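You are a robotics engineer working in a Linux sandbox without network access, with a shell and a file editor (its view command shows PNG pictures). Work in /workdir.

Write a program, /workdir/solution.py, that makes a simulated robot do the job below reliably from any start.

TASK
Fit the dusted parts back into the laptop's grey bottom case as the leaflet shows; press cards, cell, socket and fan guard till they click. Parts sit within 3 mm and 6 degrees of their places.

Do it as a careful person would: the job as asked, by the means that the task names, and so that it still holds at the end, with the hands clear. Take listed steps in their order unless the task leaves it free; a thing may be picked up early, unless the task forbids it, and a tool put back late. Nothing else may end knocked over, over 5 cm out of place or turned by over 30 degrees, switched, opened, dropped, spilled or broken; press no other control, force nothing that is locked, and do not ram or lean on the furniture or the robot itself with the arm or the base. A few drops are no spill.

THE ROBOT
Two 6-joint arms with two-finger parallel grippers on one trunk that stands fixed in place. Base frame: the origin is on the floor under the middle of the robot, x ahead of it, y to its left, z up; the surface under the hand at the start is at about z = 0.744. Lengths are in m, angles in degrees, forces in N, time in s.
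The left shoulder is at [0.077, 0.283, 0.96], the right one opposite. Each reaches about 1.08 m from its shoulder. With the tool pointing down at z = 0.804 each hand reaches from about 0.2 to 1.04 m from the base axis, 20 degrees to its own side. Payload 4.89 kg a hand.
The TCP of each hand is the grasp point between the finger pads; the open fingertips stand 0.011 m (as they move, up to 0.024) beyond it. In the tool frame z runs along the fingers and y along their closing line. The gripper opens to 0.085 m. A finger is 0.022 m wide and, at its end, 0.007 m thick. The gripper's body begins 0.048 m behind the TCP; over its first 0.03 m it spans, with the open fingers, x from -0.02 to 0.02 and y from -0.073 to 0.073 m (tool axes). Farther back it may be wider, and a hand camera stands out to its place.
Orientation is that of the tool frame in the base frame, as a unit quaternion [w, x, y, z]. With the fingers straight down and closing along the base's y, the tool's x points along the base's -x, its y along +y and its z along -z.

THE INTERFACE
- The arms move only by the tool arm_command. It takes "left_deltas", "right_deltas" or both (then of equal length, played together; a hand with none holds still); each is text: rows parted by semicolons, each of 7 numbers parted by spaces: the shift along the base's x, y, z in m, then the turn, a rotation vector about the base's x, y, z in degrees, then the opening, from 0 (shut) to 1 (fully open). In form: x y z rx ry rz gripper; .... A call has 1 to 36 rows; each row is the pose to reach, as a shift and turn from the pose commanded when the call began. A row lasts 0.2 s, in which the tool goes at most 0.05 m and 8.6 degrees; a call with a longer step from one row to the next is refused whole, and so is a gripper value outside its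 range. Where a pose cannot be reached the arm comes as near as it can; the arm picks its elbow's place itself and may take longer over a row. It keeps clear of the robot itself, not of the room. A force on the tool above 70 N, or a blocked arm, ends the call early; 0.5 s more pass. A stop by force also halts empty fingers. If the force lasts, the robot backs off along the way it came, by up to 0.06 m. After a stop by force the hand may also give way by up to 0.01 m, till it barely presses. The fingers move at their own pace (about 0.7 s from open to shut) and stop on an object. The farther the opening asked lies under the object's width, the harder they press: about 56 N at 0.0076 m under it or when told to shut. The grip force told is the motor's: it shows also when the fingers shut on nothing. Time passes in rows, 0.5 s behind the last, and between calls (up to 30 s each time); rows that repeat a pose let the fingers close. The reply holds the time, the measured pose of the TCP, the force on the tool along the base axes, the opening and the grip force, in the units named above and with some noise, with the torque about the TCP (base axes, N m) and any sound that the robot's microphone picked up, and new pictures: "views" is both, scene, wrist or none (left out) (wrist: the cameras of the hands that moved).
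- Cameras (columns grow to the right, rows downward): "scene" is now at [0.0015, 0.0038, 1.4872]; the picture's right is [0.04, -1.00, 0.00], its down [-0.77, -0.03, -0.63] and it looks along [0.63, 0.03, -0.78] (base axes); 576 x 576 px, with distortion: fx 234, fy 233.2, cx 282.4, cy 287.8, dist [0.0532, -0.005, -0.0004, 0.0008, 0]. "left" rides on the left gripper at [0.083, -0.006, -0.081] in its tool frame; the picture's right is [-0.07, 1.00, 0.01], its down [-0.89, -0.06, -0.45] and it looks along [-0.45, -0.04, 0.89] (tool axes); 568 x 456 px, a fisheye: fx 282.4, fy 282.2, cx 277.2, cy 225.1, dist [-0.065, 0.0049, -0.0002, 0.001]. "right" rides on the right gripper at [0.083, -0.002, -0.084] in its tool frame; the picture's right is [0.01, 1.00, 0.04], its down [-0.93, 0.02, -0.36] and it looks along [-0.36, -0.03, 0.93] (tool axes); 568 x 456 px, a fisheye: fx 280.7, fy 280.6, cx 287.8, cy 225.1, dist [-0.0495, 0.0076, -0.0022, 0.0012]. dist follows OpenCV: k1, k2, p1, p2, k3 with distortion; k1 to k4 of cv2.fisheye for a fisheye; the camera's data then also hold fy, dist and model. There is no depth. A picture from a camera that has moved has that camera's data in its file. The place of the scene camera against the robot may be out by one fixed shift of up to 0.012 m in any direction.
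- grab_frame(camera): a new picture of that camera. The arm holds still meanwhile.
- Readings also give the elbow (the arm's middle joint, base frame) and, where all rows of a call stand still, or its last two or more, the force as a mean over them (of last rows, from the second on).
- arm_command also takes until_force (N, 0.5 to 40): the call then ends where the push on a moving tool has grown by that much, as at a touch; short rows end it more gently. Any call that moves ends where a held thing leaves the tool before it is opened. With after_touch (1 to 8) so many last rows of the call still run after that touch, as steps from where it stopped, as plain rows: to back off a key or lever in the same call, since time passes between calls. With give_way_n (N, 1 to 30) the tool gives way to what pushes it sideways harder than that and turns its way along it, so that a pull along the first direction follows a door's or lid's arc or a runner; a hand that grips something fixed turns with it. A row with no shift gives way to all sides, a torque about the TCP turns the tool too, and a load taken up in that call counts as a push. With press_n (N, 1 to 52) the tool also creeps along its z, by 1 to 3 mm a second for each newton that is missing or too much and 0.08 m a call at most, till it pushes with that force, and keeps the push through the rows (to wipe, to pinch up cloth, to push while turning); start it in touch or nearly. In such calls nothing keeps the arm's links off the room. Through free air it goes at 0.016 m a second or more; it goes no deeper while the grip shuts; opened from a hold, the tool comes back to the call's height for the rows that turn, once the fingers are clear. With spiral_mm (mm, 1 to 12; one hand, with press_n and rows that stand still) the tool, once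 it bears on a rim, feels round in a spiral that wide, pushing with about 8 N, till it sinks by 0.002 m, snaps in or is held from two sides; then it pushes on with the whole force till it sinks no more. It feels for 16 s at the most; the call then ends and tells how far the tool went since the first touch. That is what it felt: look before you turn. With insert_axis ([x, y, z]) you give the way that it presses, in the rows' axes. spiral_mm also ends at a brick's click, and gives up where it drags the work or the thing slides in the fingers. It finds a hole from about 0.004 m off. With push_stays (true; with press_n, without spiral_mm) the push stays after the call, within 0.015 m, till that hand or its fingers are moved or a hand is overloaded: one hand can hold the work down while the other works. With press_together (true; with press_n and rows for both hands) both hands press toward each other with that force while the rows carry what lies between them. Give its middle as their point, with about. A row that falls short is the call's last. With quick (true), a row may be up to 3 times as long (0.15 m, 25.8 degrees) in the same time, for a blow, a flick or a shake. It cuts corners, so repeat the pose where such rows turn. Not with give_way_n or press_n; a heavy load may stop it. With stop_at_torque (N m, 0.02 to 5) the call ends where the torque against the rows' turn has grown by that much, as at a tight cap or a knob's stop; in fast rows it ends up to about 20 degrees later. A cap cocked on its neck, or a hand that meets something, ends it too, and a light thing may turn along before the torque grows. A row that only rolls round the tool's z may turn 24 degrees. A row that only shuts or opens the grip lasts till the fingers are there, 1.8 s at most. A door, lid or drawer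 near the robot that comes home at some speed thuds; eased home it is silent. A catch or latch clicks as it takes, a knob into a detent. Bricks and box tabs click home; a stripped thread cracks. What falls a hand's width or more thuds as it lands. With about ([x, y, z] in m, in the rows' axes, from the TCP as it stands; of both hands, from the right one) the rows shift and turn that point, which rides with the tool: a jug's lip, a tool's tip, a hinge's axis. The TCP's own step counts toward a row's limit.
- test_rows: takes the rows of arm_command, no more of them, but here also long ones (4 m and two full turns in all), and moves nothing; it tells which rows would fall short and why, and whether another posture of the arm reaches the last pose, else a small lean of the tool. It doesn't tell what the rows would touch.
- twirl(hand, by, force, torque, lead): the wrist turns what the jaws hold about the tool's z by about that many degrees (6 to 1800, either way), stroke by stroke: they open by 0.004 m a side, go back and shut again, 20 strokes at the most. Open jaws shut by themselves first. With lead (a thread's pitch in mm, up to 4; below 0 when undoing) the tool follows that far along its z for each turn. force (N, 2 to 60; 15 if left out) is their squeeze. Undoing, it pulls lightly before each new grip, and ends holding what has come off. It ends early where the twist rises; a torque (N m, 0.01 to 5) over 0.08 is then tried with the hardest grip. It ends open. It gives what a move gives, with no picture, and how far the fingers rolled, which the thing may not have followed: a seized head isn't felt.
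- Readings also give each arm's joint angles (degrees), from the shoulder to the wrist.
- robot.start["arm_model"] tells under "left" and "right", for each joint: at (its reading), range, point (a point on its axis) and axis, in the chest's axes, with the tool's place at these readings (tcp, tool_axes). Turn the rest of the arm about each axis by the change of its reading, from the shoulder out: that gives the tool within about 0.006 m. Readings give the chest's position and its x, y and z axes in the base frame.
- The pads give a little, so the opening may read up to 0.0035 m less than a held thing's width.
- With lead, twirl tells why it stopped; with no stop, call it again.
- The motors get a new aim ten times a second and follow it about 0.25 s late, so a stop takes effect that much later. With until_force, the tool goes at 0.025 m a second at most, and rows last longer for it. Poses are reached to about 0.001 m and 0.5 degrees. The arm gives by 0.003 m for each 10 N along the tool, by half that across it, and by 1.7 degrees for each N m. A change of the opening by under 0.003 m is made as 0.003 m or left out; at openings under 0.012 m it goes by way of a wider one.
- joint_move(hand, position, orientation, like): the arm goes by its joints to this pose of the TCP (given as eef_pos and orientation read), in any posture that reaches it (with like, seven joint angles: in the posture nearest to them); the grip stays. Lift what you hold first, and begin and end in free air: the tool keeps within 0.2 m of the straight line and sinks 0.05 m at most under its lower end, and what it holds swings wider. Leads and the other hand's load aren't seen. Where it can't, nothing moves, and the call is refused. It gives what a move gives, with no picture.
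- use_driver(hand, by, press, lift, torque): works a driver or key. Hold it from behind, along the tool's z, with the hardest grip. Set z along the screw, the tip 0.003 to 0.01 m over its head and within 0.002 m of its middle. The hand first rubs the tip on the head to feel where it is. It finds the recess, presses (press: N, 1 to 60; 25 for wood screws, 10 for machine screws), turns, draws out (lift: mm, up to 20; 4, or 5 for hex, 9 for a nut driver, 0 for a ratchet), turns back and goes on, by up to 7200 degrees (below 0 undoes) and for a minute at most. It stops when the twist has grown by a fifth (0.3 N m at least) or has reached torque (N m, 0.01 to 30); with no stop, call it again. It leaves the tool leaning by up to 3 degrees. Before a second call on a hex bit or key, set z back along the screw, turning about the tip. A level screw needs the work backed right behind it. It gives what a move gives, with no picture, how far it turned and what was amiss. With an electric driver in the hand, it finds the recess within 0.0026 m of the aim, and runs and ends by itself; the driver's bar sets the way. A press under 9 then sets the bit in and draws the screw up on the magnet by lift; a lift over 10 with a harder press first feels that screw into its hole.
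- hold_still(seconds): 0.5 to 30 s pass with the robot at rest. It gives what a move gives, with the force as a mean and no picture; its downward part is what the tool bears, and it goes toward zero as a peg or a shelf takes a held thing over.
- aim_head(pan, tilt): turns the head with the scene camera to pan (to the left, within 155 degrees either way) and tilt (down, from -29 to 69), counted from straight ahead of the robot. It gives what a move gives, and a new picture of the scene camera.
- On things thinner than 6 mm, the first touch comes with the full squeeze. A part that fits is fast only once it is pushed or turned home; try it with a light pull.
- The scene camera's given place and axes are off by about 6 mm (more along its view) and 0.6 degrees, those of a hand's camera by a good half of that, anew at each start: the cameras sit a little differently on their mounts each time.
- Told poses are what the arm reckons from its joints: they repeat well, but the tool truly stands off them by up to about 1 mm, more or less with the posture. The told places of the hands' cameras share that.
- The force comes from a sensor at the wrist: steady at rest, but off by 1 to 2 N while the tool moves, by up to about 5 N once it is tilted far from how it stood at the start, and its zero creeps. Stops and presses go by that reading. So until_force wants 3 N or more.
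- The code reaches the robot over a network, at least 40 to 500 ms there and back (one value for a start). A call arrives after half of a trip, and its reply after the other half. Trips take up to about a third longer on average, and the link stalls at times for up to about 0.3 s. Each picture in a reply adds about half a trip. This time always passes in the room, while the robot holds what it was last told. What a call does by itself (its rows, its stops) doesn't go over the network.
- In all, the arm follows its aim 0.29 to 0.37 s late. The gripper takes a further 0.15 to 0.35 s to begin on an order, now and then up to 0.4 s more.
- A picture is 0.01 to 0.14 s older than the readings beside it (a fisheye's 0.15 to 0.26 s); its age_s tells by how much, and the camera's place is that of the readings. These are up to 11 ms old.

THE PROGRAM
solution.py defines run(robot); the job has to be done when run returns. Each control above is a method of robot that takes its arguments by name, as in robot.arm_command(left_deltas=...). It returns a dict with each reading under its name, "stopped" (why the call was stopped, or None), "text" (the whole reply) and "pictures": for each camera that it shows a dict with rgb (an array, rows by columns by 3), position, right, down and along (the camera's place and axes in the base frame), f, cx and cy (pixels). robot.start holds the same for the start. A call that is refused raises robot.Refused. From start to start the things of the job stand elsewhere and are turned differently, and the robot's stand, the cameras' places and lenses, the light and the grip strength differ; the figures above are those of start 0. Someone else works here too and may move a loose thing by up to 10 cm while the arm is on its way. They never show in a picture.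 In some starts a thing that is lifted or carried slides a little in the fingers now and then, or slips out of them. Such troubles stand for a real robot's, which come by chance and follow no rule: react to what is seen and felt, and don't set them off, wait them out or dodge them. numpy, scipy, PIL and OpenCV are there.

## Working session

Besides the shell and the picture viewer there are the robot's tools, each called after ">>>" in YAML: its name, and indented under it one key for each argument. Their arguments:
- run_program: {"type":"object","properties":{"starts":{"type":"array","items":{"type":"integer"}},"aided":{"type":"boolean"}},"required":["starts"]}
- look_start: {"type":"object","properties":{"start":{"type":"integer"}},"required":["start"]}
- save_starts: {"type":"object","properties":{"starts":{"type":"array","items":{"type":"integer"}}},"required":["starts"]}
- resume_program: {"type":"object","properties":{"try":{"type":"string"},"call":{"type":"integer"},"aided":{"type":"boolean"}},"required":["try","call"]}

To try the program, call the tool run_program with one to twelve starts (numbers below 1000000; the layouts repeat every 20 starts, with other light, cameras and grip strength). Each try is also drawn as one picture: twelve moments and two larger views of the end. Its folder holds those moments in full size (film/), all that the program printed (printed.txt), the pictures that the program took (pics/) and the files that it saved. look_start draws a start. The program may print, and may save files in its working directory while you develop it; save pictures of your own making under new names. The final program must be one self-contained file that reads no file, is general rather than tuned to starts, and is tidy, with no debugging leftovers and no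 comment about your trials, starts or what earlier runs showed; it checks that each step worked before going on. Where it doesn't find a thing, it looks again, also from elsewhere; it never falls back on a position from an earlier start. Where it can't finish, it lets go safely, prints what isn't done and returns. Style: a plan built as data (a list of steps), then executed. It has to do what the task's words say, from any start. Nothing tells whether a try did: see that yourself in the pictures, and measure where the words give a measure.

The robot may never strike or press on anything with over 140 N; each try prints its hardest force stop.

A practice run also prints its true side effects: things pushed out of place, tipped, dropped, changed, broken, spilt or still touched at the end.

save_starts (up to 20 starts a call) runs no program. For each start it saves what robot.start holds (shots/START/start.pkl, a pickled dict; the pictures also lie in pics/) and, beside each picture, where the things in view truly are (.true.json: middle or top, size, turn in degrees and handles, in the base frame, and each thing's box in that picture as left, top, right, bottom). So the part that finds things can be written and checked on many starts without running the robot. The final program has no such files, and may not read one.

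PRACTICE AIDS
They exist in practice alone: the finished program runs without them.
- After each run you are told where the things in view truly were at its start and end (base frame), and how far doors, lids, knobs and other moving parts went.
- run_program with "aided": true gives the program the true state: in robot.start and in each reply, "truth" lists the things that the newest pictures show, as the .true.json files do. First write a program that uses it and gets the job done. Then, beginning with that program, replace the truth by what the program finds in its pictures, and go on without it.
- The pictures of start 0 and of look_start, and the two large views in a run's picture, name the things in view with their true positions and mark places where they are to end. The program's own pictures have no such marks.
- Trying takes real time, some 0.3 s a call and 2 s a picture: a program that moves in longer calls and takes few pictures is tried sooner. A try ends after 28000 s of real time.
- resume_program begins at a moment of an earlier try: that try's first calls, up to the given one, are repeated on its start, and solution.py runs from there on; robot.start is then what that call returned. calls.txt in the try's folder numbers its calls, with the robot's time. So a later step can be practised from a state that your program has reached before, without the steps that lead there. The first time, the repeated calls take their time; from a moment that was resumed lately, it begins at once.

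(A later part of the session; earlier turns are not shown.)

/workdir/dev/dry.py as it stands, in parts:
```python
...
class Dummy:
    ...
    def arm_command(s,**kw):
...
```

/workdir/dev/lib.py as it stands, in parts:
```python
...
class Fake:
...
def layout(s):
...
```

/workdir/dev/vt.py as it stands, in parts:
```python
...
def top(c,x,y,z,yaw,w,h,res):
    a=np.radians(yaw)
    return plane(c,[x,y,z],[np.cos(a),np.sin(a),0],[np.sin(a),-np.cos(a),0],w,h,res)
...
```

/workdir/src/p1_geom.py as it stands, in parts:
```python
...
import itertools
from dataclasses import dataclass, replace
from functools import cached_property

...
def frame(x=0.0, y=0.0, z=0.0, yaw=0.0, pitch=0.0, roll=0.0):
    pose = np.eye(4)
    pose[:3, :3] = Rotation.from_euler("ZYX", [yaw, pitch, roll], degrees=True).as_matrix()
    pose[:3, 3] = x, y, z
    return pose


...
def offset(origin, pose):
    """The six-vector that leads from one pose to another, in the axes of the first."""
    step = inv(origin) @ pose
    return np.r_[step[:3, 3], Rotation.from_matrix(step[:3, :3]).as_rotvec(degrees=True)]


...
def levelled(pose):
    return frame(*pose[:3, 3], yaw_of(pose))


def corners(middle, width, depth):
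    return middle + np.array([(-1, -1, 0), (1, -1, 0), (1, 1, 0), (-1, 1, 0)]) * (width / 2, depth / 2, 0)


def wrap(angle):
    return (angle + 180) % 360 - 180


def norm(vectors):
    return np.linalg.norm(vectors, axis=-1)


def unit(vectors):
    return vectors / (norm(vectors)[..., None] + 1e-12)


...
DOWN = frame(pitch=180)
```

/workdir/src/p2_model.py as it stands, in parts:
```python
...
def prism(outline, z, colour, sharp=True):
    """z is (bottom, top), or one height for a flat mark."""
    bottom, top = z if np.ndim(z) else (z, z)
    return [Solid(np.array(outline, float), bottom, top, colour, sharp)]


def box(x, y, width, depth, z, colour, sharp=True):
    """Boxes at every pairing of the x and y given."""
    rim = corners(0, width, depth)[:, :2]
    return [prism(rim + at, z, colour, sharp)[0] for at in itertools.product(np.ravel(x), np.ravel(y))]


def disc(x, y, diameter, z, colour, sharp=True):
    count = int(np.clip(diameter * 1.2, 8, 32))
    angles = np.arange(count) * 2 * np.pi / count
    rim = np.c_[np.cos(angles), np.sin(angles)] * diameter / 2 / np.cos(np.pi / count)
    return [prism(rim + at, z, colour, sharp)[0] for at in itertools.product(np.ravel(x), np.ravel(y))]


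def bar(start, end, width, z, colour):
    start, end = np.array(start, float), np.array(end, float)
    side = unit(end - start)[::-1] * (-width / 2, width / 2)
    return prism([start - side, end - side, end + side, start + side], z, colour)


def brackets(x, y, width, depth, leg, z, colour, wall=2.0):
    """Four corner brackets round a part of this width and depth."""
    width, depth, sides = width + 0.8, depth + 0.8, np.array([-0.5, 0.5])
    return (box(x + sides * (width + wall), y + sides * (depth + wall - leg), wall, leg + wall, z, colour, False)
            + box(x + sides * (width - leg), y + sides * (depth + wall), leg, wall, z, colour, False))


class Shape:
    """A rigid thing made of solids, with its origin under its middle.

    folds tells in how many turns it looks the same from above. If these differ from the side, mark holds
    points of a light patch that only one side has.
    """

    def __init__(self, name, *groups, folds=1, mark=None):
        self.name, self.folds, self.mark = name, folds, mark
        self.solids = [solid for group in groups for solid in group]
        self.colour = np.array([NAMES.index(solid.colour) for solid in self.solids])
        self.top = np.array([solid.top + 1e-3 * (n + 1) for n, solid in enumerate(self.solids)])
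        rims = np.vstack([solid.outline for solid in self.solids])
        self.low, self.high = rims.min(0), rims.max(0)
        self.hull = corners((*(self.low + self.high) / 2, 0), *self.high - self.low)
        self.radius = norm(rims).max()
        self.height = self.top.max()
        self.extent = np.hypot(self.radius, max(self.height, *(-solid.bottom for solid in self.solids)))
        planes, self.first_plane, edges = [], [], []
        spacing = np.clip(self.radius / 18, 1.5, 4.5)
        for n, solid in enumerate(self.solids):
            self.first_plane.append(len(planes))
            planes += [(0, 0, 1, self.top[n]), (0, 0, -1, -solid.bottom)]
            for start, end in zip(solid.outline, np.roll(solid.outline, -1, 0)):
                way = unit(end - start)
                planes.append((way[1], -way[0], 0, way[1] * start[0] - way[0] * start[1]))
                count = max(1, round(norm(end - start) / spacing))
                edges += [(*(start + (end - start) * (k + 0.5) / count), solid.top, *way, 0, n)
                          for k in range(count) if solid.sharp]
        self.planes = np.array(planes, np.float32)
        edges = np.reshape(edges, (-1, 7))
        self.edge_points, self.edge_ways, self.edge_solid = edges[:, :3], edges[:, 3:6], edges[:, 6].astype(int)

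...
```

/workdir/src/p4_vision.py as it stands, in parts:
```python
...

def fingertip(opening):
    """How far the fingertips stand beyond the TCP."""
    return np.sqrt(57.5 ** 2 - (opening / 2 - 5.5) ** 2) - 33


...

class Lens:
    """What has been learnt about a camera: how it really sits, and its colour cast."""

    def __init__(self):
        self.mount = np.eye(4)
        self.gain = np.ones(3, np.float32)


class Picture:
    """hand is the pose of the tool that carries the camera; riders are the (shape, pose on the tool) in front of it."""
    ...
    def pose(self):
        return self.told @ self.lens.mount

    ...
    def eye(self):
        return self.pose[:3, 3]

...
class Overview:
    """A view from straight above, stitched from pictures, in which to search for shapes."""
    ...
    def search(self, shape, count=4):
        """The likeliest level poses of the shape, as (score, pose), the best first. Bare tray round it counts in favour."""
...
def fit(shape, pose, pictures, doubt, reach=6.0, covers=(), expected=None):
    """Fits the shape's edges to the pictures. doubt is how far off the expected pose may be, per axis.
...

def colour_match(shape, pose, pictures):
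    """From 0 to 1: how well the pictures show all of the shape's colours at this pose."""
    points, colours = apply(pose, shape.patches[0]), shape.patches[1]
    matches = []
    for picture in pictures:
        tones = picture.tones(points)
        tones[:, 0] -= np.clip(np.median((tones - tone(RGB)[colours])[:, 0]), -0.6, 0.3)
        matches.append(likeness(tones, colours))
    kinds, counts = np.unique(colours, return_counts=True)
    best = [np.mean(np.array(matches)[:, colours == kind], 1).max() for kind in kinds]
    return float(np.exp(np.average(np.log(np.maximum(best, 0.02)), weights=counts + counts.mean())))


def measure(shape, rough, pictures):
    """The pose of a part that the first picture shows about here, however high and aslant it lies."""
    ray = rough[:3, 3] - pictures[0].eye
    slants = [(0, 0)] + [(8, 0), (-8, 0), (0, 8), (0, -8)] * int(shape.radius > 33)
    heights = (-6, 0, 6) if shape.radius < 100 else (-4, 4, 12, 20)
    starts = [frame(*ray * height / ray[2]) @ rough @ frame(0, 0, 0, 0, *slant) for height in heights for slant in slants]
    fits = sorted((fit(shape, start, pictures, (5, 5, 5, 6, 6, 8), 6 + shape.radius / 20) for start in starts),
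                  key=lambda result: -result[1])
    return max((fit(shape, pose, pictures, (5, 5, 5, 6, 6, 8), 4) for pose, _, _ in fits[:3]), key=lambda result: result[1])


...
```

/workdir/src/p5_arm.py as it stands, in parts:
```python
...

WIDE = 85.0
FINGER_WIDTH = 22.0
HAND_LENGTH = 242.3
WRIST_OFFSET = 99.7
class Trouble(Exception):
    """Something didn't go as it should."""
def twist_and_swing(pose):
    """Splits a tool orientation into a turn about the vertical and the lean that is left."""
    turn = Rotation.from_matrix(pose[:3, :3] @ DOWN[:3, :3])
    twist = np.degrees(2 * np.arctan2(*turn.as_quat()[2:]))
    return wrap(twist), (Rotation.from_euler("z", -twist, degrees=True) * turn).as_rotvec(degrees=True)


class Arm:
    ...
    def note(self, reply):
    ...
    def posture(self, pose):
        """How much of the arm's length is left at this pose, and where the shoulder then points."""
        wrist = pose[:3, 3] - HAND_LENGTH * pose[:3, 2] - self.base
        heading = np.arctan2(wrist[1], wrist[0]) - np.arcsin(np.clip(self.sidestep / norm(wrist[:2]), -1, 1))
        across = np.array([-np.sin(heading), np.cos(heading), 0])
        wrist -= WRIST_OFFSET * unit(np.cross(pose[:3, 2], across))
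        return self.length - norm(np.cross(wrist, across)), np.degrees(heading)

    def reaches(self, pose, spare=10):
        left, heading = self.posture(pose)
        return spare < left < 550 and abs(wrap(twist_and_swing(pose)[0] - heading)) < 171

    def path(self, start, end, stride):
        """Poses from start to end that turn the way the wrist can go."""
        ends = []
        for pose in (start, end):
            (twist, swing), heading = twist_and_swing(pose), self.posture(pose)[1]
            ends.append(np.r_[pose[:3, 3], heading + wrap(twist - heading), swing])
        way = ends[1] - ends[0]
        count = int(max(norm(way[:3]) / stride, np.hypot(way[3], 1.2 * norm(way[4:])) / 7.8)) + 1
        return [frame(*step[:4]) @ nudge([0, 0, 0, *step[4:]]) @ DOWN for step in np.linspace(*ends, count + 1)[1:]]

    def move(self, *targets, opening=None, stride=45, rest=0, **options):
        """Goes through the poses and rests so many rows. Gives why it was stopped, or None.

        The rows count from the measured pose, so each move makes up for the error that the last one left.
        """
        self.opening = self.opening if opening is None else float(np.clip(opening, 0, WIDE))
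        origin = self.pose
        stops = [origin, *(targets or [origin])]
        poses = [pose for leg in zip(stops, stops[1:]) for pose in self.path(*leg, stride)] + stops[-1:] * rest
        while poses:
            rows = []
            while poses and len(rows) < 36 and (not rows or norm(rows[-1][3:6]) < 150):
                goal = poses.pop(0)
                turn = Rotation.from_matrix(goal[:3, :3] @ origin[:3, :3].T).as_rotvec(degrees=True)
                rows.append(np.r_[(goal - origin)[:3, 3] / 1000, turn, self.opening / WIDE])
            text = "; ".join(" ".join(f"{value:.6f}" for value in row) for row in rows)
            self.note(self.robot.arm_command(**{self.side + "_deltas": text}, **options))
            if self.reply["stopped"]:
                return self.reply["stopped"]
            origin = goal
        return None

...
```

```bash
cd /workdir; cp -r src dev/src_v1; cd src; python - <<'E'
import re
def sub(f,a,b):
    s=open(f).read();assert a in s,(f,a);open(f,'w').write(s.replace(a,b))
sub('p1_geom.py','''    pose = np.eye(4)
    pose[:3, :3] = Rotation.from_euler("ZYX", [yaw, pitch, roll], degrees=True).as_matrix()
    pose[:3, 3] = x, y, z
    return pose
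''','''    angles = np.radians([yaw, pitch, roll])
    (cy, cp, cr), (sy, sp, sr) = np.cos(angles), np.sin(angles)
    return np.array([[cy * cp, cy * sp * sr - sy * cr, cy * sp * cr + sy * sr, x],
                     [sy * cp, sy * sp * sr + cy * cr, sy * sp * cr - cy * sr, y],
                     [-sp, cp * sr, cp * cr, z], [0, 0, 0, 1]])
''')
sub('p1_geom.py','from dataclasses import dataclass, replace\nfrom functools import cached_property','from dataclasses import dataclass\nfrom functools import cached_property, lru_cache')
sub('p2_model.py','''        self.hull = corners((*(self.low + self.high) / 2, 0), *self.high - self.low)
        self.radius = norm(rims).max()
        self.height = self.top.max()
''','''        self.radius = norm(rims).max()
        self.height = self.top.max()
        self.hull = np.array(list(itertools.product(*zip((*self.low, 0), (*self.high, self.height)))))
''')
sub('p2_model.py','''    """A rigid thing made of solids, with its origin under its middle.

    folds tells in how many turns it looks the same from above. If these differ from the side, mark holds
    points of a light patch that only one side has.
    """

    def __init__(self, name, *groups, folds=1, mark=None):
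        self.name, self.folds, self.mark = name, folds, mark
''','''    """A rigid thing made of solids, with its origin under its middle. It looks the same from above in folds turns."""

    def __init__(self, name, *groups, folds=1):
        self.name, self.folds = name, folds
''')
s=open('p4_vision.py').read()
a=s.index('def fingertip');b=s.index('class Lens');open('p4_vision.py','w').write(s[:a]+s[b:])
sub('p4_vision.py','''    return max((fit(shape, pose, pictures, (5, 5, 5, 6, 6, 8), 4) for pose, _, _ in fits[:3]), key=lambda result: result[1])
''','''    free = best_fit(fit(shape, pose, pictures, (5, 5, 5, 6, 6, 8), 4) for pose, _, _ in fits[:3])
    level = fit(shape, levelled(free[0]), pictures, (5, 5, 5, 0.2, 0.2, 8), 4)
    return level if level[1] > free[1] - 0.025 else free
''')
sub('p4_vision.py','''def colour_match(''','''def best_fit(fits):
    return max(fits, key=lambda result: result[1])


def colour_match(''')
sub('p5_arm.py','''WIDE = 85.0
FINGER_WIDTH = 22.0
''','')
sub('p5_arm.py','''        """How much of the arm's length is left at this pose, and where the shoulder then points."""''','''        """How much of the arm's length is left at this pose, where the shoulder points and how the wrist is rolled."""''')
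sub('p5_arm.py','''        wrist -= WRIST_OFFSET * unit(np.cross(pose[:3, 2], across))
        return self.length - norm(np.cross(wrist, across)), np.degrees(heading)

    def reaches(self, pose, spare=10):
        left, heading = self.posture(pose)
        return spare < left < 550 and abs(wrap(twist_and_swing(pose)[0] - heading)) < 171
''','''        back = unit(np.cross(across, pose[:3, 2]))
        wrist += WRIST_OFFSET * back - (wrist @ across) * across
        return self.length - norm(wrist), np.degrees(heading), np.degrees(np.arctan2(*(back @ pose[:3, 1::-1])))

    def reaches(self, pose, spare=7):
        left, _, roll = self.posture(pose)
        return spare < left < 550 and abs(roll) < 171
''')
sub('p5_arm.py','''            (twist, swing), heading = twist_and_swing(pose), self.posture(pose)[1]
            ends.append(np.r_[pose[:3, 3], heading + wrap(twist - heading), swing])''','''            (twist, swing), joints = twist_and_swing(pose), sum(self.posture(pose)[1:])
            ends.append(np.r_[pose[:3, 3], joints + wrap(twist - joints), swing])''')
sub('p5_arm.py','''            self.note(self.robot.arm_command(**{self.side + "_deltas": text}, **options))
''','''            try:
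                self.note(self.robot.arm_command(**{self.side + "_deltas": text}, **options))
            except self.robot.Refused as refusal:
                raise Trouble(refusal) from refusal
''')
E
cat > p2x_grip.py <<'E'
# ------------------------------------------------------------------------------------------- grips

WIDE = 85.0
FINGER_WIDTH = 22.0
FINGER_GAP = 6.0        # how much wider than a part the fingers open
EDGE_LEAN = 24          # the fingers' ends are bevelled, so thin edges are taken with a corner of the pads


def fingertip(opening):
    """How far the fingertips stand beyond the TCP."""
    return np.sqrt(57.5 ** 2 - (opening / 2 - 5.5) ** 2) - 33


def gripper_shape(opening):
    """What the fingers hide, in the tool frame."""
    tip, sides = fingertip(opening), np.array([-1, 1])
    return Shape("gripper", box(0, sides * (opening / 2 + 7.5), 24, 16, (tip - 45, tip + 1), "any", False),
                 box(0, sides * (opening / 2 + 19), 42, 42, (-75, tip - 38), "any", False),
                 box(0, 0, 44, 120, (-75, -38), "any", False))


@lru_cache
def finger_room(width):
    """Points round the room that the fingers need to open and shut on this width, in the tool frame."""
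    across = np.linspace(-FINGER_WIDTH / 2, FINGER_WIDTH / 2, 10)
    points = []
    for out in np.arange(1.2, 14 + FINGER_GAP / 2, 2.2):
        end = fingertip(width) - 4 * (out > 7.1 + FINGER_GAP / 2)
        rim = [(x, end) for x in across] + [(x, end - up) for x in across[[0, -1]] for up in range(3, 19, 3)]
        points += [(x, side * (width / 2 + out), z) for x, z in rim for side in (-1, 1)]
    return np.array(points)


@dataclass(frozen=True)
class Grip:
    """Two faces of a part that the fingers can pinch, or a place to press on, in the part's axes."""
    at: tuple               # the middle between the faces' upper edges
    across: float           # the heading of the closing line
    width: float = 0.0
    bite: float = 0.0       # how far the fingertips go below the upper edges
    play: float = 0.0       # how far the fingers may go along the faces
    cost: float = 0.0
    lean: float = 0.0       # the lean that suits it best

    def depth(self, lean):
        """How far the fingers' lowest corner goes below the upper edges."""
        return self.bite + min(FINGER_WIDTH / 2 * np.sin(np.radians(abs(lean))), self.bite / 4)

    def spare_depth(self, lean):
        """How much higher the fingers may stop and still hold."""
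        return self.depth(lean) - np.interp(abs(lean), (12, 20), (2.9, 1.2))

    def tool(self, lean=0, flip=0, slide=0.0, cant=0):
        """The tool's pose. It leans about the closing line and cants across it; flip moves the camera round."""
        angle, depth = np.radians(abs(lean)), self.depth(lean)
        along, rise = FINGER_WIDTH / 2 * np.cos(angle), FINGER_WIDTH / 2 * np.sin(angle)
        overhang = max(0.0, along - 0.4 * depth / (np.tan(angle) + 1e-9))
        return (frame(*self.at, self.across - 90, 0, cant) @ frame(slide + np.sign(lean) * overhang, 0, rise - depth, 0, -lean)
                @ frame(yaw=flip) @ DOWN @ frame(z=-fingertip(self.width)))


def by_edges(width, depth, top, costs=(0, 0), play=0.25):
    """The two grips on a thin plate."""
    return (Grip((0, 0, top), 0, width, 3.1, play * depth, costs[0], EDGE_LEAN),
            Grip((0, 0, top), 90, depth, 3.1, play * width, costs[1], EDGE_LEAN))


def on_top(top, opening=0.0):
    return Grip((0, 0, top), 0, opening), Grip((0, 0, top), 90, opening)


class Part(Shape):
    """A shape to be handled.

    press tells where to push it till it clicks. mark holds points of a light patch on the one side that
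    tells its like turns apart. fallen holds the shapes that it shows when it lies on another face; each
    of these comes nearer to upright when it is rolled about its x by roll.
    """

    def __init__(self, name, *groups, grips, folds=1, press=(), mark=None, fallen=(), roll=0):
        super().__init__(name, *groups, folds=folds)
        self.grips, self.press, self.mark, self.fallen, self.roll = grips, press, mark, fallen, roll


E
cat > p3_parts.py <<'E'
# ------------------------------------------------------------------------------------------- parts

def pins(places, z):
    return [solid for x, y in places for solid in disc(x, y, 8.9, (0, z), "light") + disc(x, y, 3, (z, 8), "gold", False)]


def eyelets(places):
    return [solid for x, y in places for solid in disc(x, y, 9, 1.6, "gold") + disc(x, y, 4.3, 1.6, "any")]


def card_slot(x, y, width, depth):
    return (box(x, y, width - 4.4, depth - 6.3, (1.6, 3.6), "dark")
            + box(x, y - depth / 2 - 2.3, width - 10, 4, (1.6, 4.2), "white")
            + brackets(x, y, width, depth, 5, (1.6, 6.2), "white"))


TABLE_TOP, TRAY_FLOOR, TRAY_RIM, FOAM_TOP = -10.5, -4.5, -1.5, 5.0      # over the case's floor
TRAY = Shape("tray", box(-5, -42, 840, 340, 0, "tray"), box(0, 0, 330, 228, 0, "grey"))
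CASE = Shape(
    "case", box(0, 0, 400, 300, TRAY_FLOOR, "tray", False), box(0, 0, 325.8, 223.8, (TRAY_FLOOR, 0), "grey"),
    box((-164, 164), 0, 2.2, 228, (TRAY_FLOOR, 7), "grey"), box(0, (-113, 113), 330, 2.2, (TRAY_FLOOR, 7), "grey"),
    box((-68, -43, 12, 52, 92), (15, 75), 9.8, 21.8, (0, 2.1), "light"), box(148, 36, 9.8, 21.8, (0, 2.1), "light"),
    box(-124, 98, 57.7, 11.7, (0, 1.1), "light"), box(range(-154, -92, 4), 109.5, 2.2, 3, 0.1, "black"),
    pins([(-75, 97), (99, 62), (-38, 1), (127, 12), (127, 60)], 2.1),
    box(-54, -17.5, 26, 5, (0, 4), "white"), box(50.5, -50, 5, 42, (0, 4), "black"))
FITTINGS = Shape(
    "fittings", box(-5, -42, 840, 340, TRAY_FLOOR, "tray"), brackets(0, 0, 330, 228, 30, 3, "white", wall=4),
    box((-423, 413), -42, 5, 340, TRAY_RIM, "tray"), box(-5, (-210, 126), 840, 5, TRAY_RIM, "tray"),
    *[brackets(*bay, 5, "grey") for bay in ((-124, 52, 54, 54, 10), (141, 93, 18, 14, 5), (-54, -49, 200, 54, 10),
                                            (105, -50, 100, 70, 10), (-112, -97, 56, 16, 5), (112, -99, 56, 16, 5))])

MAINBOARD = Part(
    "mainboard", box(0, 0, 190, 110, (0, 1.6), "green"), eyelets([(-87, 47), (87, 12), (-50, -49)]),
    box(-55, 22, 35.9, 35.9, (1.6, 3.6), "white"), brackets(-55, 22, 35, 35, 7.5, (1.6, 7), "white"),
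    disc(-55, (-4, 48), 6.7, (1.6, 7.6), "gold"), disc(-55, (-4, 48), 3, (7.6, 15), "steel", False),
    card_slot(22, 32, 68, 30), card_slot(22, -24, 68, 30), card_slot(-72, -32, 30, 27), card_slot(79, -24, 22, 42),
    disc(79, 37, 23, (1.6, 3.2), "dark"), brackets(79, 37, 20, 20, 4.5, (1.6, 6), "dark"),
    box(-32, -30, 18, 26, (1.6, 10), "dark", False), box(np.linspace(-40.4, -23.6, 7), -30, 1.2, 26, (10, 12.4), "steel"),
    grips=(Grip((-32, -30, 12.4), 90, 26, 7.5), Grip((-32, -30, 12.4), 0, 18, 5, cost=8)))
PROCESSOR = Part(
    "processor", box(0, 0, 35, 35, (0, 3), "green"), box(0, 0, 14.8, 10.9, (3, 3.8), "steel"),
    prism([(-17, -17), (-10.2, -17), (-17, -10.2)], 3.1, "yellow"), grips=by_edges(35, 35, 3))
FAN = Part(
    "fan", box(0, 0, 54, 54, (0, 9.5), "dark"), disc(0, 0, 47.5, 9.5, "black"),
    disc(0, 0, 18.3, 9.5, "grey"), disc(0, 0, 13.7, 9.5, "light"), folds=4, mark=np.linspace((-20, 27, 6), (20, 27, 6), 21),
    grips=(Grip((0, 0, 9.5), 90, 54, 5.5, play=10), Grip((0, 0, 9.5), 0, 54, 5, play=10, cost=4)))
GUARD = Part(
    "fan guard", box(0, 0, 58, 58, (4, 5), "steel"), disc(0, 0, 33.3, 5, "any"), folds=4, press=on_top(5, 38),
    grips=(Grip((0, 0, 5), 90, 58, 5, play=10), Grip((0, 0, 5), 0, 58, 4.7, play=10, cost=4)))
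PIPE_BENDS = [(-62.6, 25), (-1.5, 25), (8, 19.5), (16.3, 3.3), (25.5, -1), (56.3, -1)]
PIPE = Part(
    "heat pipe", box(-34.3, 25, 57.7, 13.9, (0, 10.4), "any", False),
    box(46.4, -1, 12.1, 61.8, (8.8, 9.8), "steel"), disc(46.4, (-27, 25), 4.5, 9.8, "any"),
    box(46.4, -1, 29.9, 29.9, (8.8, 10.4), "copper"),
    *[bar(start, end, 8, (10.4, 12.5), "copper") for start, end in zip(PIPE_BENDS, PIPE_BENDS[1:])],
    grips=(Grip((-22, 25, 10.4), 90, 14, 4.7, play=8), Grip((46.4, -1, 9.8), 90, 62, 5, play=4, cost=8)))
MEMORY = Part(
    "memory card", box(0, 0, 68, 30, (0, 2), "blue"), box(0, -13.45, 63, 3, 2, "gold"),
    box((-24, -9, 9, 24), 2, 11.3, 13.3, (2, 2.4), "black"), grips=by_edges(68, 30, 2, (8, 0)), press=on_top(2.4))
CELL = Part(
    "cell", disc(0, 0, 19.6, (0, 3), "steel"), disc(0, 0, 2, 3, "dark", False), folds=24,
    grips=by_edges(20, 20, 3, play=0)[:1], press=on_top(3))
FLASH = Part(
    "flash card", box(0, 0, 22, 42, (0, 2), "black"), box(0, -19.4, 18, 3, 2, "gold"), box(0, 8, 15, 17, (2, 3), "white"),
    grips=by_edges(22, 42, 2), press=on_top(3))
WIRELESS = Part(
    "wireless card", box(0, 0, 30, 27, (0, 2), "red"), box(0, -12, 26, 3, 2, "gold"), box(0, 2, 22, 17, (2, 3), "steel"),
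    grips=by_edges(30, 27, 2), press=on_top(3))
SOCKET = Part(
    "socket", box(-6, 0, 6, 13.9, (0, 12), "yellow"), box(3, 0, 12, 14, (0, 12), "steel"), press=on_top(12),
    grips=(Grip((0, 0, 12), 0, 18, 6, play=7), Grip((0, 0, 12), 90, 14, 6, play=7, cost=4)))
PORTS = Part(
    "port board", box(0, 0, 36, 62, (0, 1.6), "green"), eyelets([(-10, -24), (-10, 24)]),
    box(9, (-11, 11), 16.9, 13.9, (1.6, 9.1), "steel"),
    grips=(Grip((9, 0, 9.1), 90, 36, 5.5), Grip((9, 0, 9.1), 0, 17, 5, cost=5)))
DISK = Part(
    "disk", box(2.5, 0, 95, 69.8, (0, 7), "light"), box(-47.5, 0, 5, 69.8, (0, 7), "dark"),
    box(28.2, -19.9, 8, 8, 7, "dark"), box(0, 0, 3.7, 25.8, (7, 18.8), "blue"), grips=(Grip((0, 0, 18.8), 0, 4, 8),))
BATTERY = Part(
    "battery", box(0, 0, 199.6, 53.6, (0, 11.5), "black"), box(-48, -2, 80.2, 36.2, 12.2, "white"),
    box(0, 24.9, 24.1, 4.6, 12.2, "gold"), grips=(Grip((0, 0, 11.5), 90, 54, 6.5, play=24),))
SPEAKER = Part(
    "speaker", box(0, 0, 55.5, 15.5, (0, 10), "black"), box(0, 0, 30.1, 11.1, (10, 10.5), "grey"),
    disc((-22, 22), 0, 6.6, (10, 10.5), "blue"), folds=2,
    grips=(Grip((0, 0, 10), 0, 56, 5, play=7), Grip((0, 0, 10), 90, 16, 4.5, play=14, cost=8)))


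E
cat > p6_plan.py <<'E'
# -------------------------------------------------------------------------------------------- plan

@dataclass(frozen=True)
class Step:
    part: Part
    host: Shape
    seat: tuple             # where the part's origin belongs on the host
    slack: float = 3.2      # if it stands higher than this, it has come down on a pin or a bracket

    @property
    def in_case(self):
        return (PLAN[0].in_case if self.host is MAINBOARD else np.eye(4)) @ frame(*self.seat)


PLAN = [
    Step(MAINBOARD, CASE, (12, 50, 2.1)),
    Step(PROCESSOR, MAINBOARD, (-55, 22, 3.6), slack=2.6),
    Step(FAN, CASE, (-124, 52, 0.5)),
    Step(GUARD, CASE, (-124, 52, 6.5)),
    Step(PIPE, MAINBOARD, (-101.4, 23, -1)),
    Step(MEMORY, MAINBOARD, (22, 32, 3.6)),
    Step(MEMORY, MAINBOARD, (22, -24, 3.6)),
    Step(CELL, MAINBOARD, (79, 37, 3.2)),
    Step(FLASH, MAINBOARD, (79, -24, 3.6)),
    Step(WIRELESS, MAINBOARD, (-72, -32, 3.6)),
    Step(SOCKET, CASE, (141, 93, 0)),
    Step(PORTS, CASE, (137, 36, 2.1)),
    Step(DISK, CASE, (105, -50, 0)),
    Step(BATTERY, CASE, (-54, -49, 0)),
    Step(SPEAKER, CASE, (-112, -97, 0.6)),
    Step(SPEAKER, CASE, (112, -99, 0.6)),
]


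E
cd ../dev; cat > t14.py <<'E'
from lib import *
for s in range(20):
    scene=Picture(Fake(s).start['pictures']['scene'],Lens());r=Overview([scene], frame(800, 0, 752, -90), (1500, 800), 6).search(TRAY);case,_=layout(s)
    print(s,'%.2f %.2f'%(r[0][0],r[1][0]),offset(case,r[0][1])[[0,1,2,5]].round(),end=' | ')
E
python t14.py
```

```text
0 0.71 0.64 [ -6. -15.  -3.  -1.] | 1 0.65 0.58 [-7. -2.  0.  0.] | 2 0.60 0.54 [-2. -4.  8.  0.] | 3 0.60 0.53 [-6. -0.  1. -1.] | 4 0.63 0.57 [ 4. -2. -7.  0.] | 5 0.56 0.49 [ -3. -13.  -2.   1.] | 6 0.65 0.57 [ -9. -15.   6.  -0.] | 7 0.56 0.50 [-12.  -5.  -7.   0.] | 8 0.60 0.53 [10. -4.  9.  0.] | 9 0.62 0.55 [ 7. -1. -1.  1.] | 10 0.70 0.64 [-4. -1.  6. -1.] | 11 0.62 0.55 [ 14. -10.  -7.   0.] | 12 0.59 0.52 [ -2. -20.   6.  -2.] | 13 0.67 0.60 [ 5. -2.  3. -1.] | 14 0.62 0.55 [-10. -27.   8.   1.] | 15 0.60 0.54 [  5. -15.   1.   1.] | 16 0.65 0.58 [ -5. -26.  10.  -1.] | 17 0.58 0.52 [16. 18. -5. -1.] | 18 0.65 0.58 [  7. -17.  -6.   3.] | 19 0.60 0.53 [16. -4. -6.  0.] | 
```

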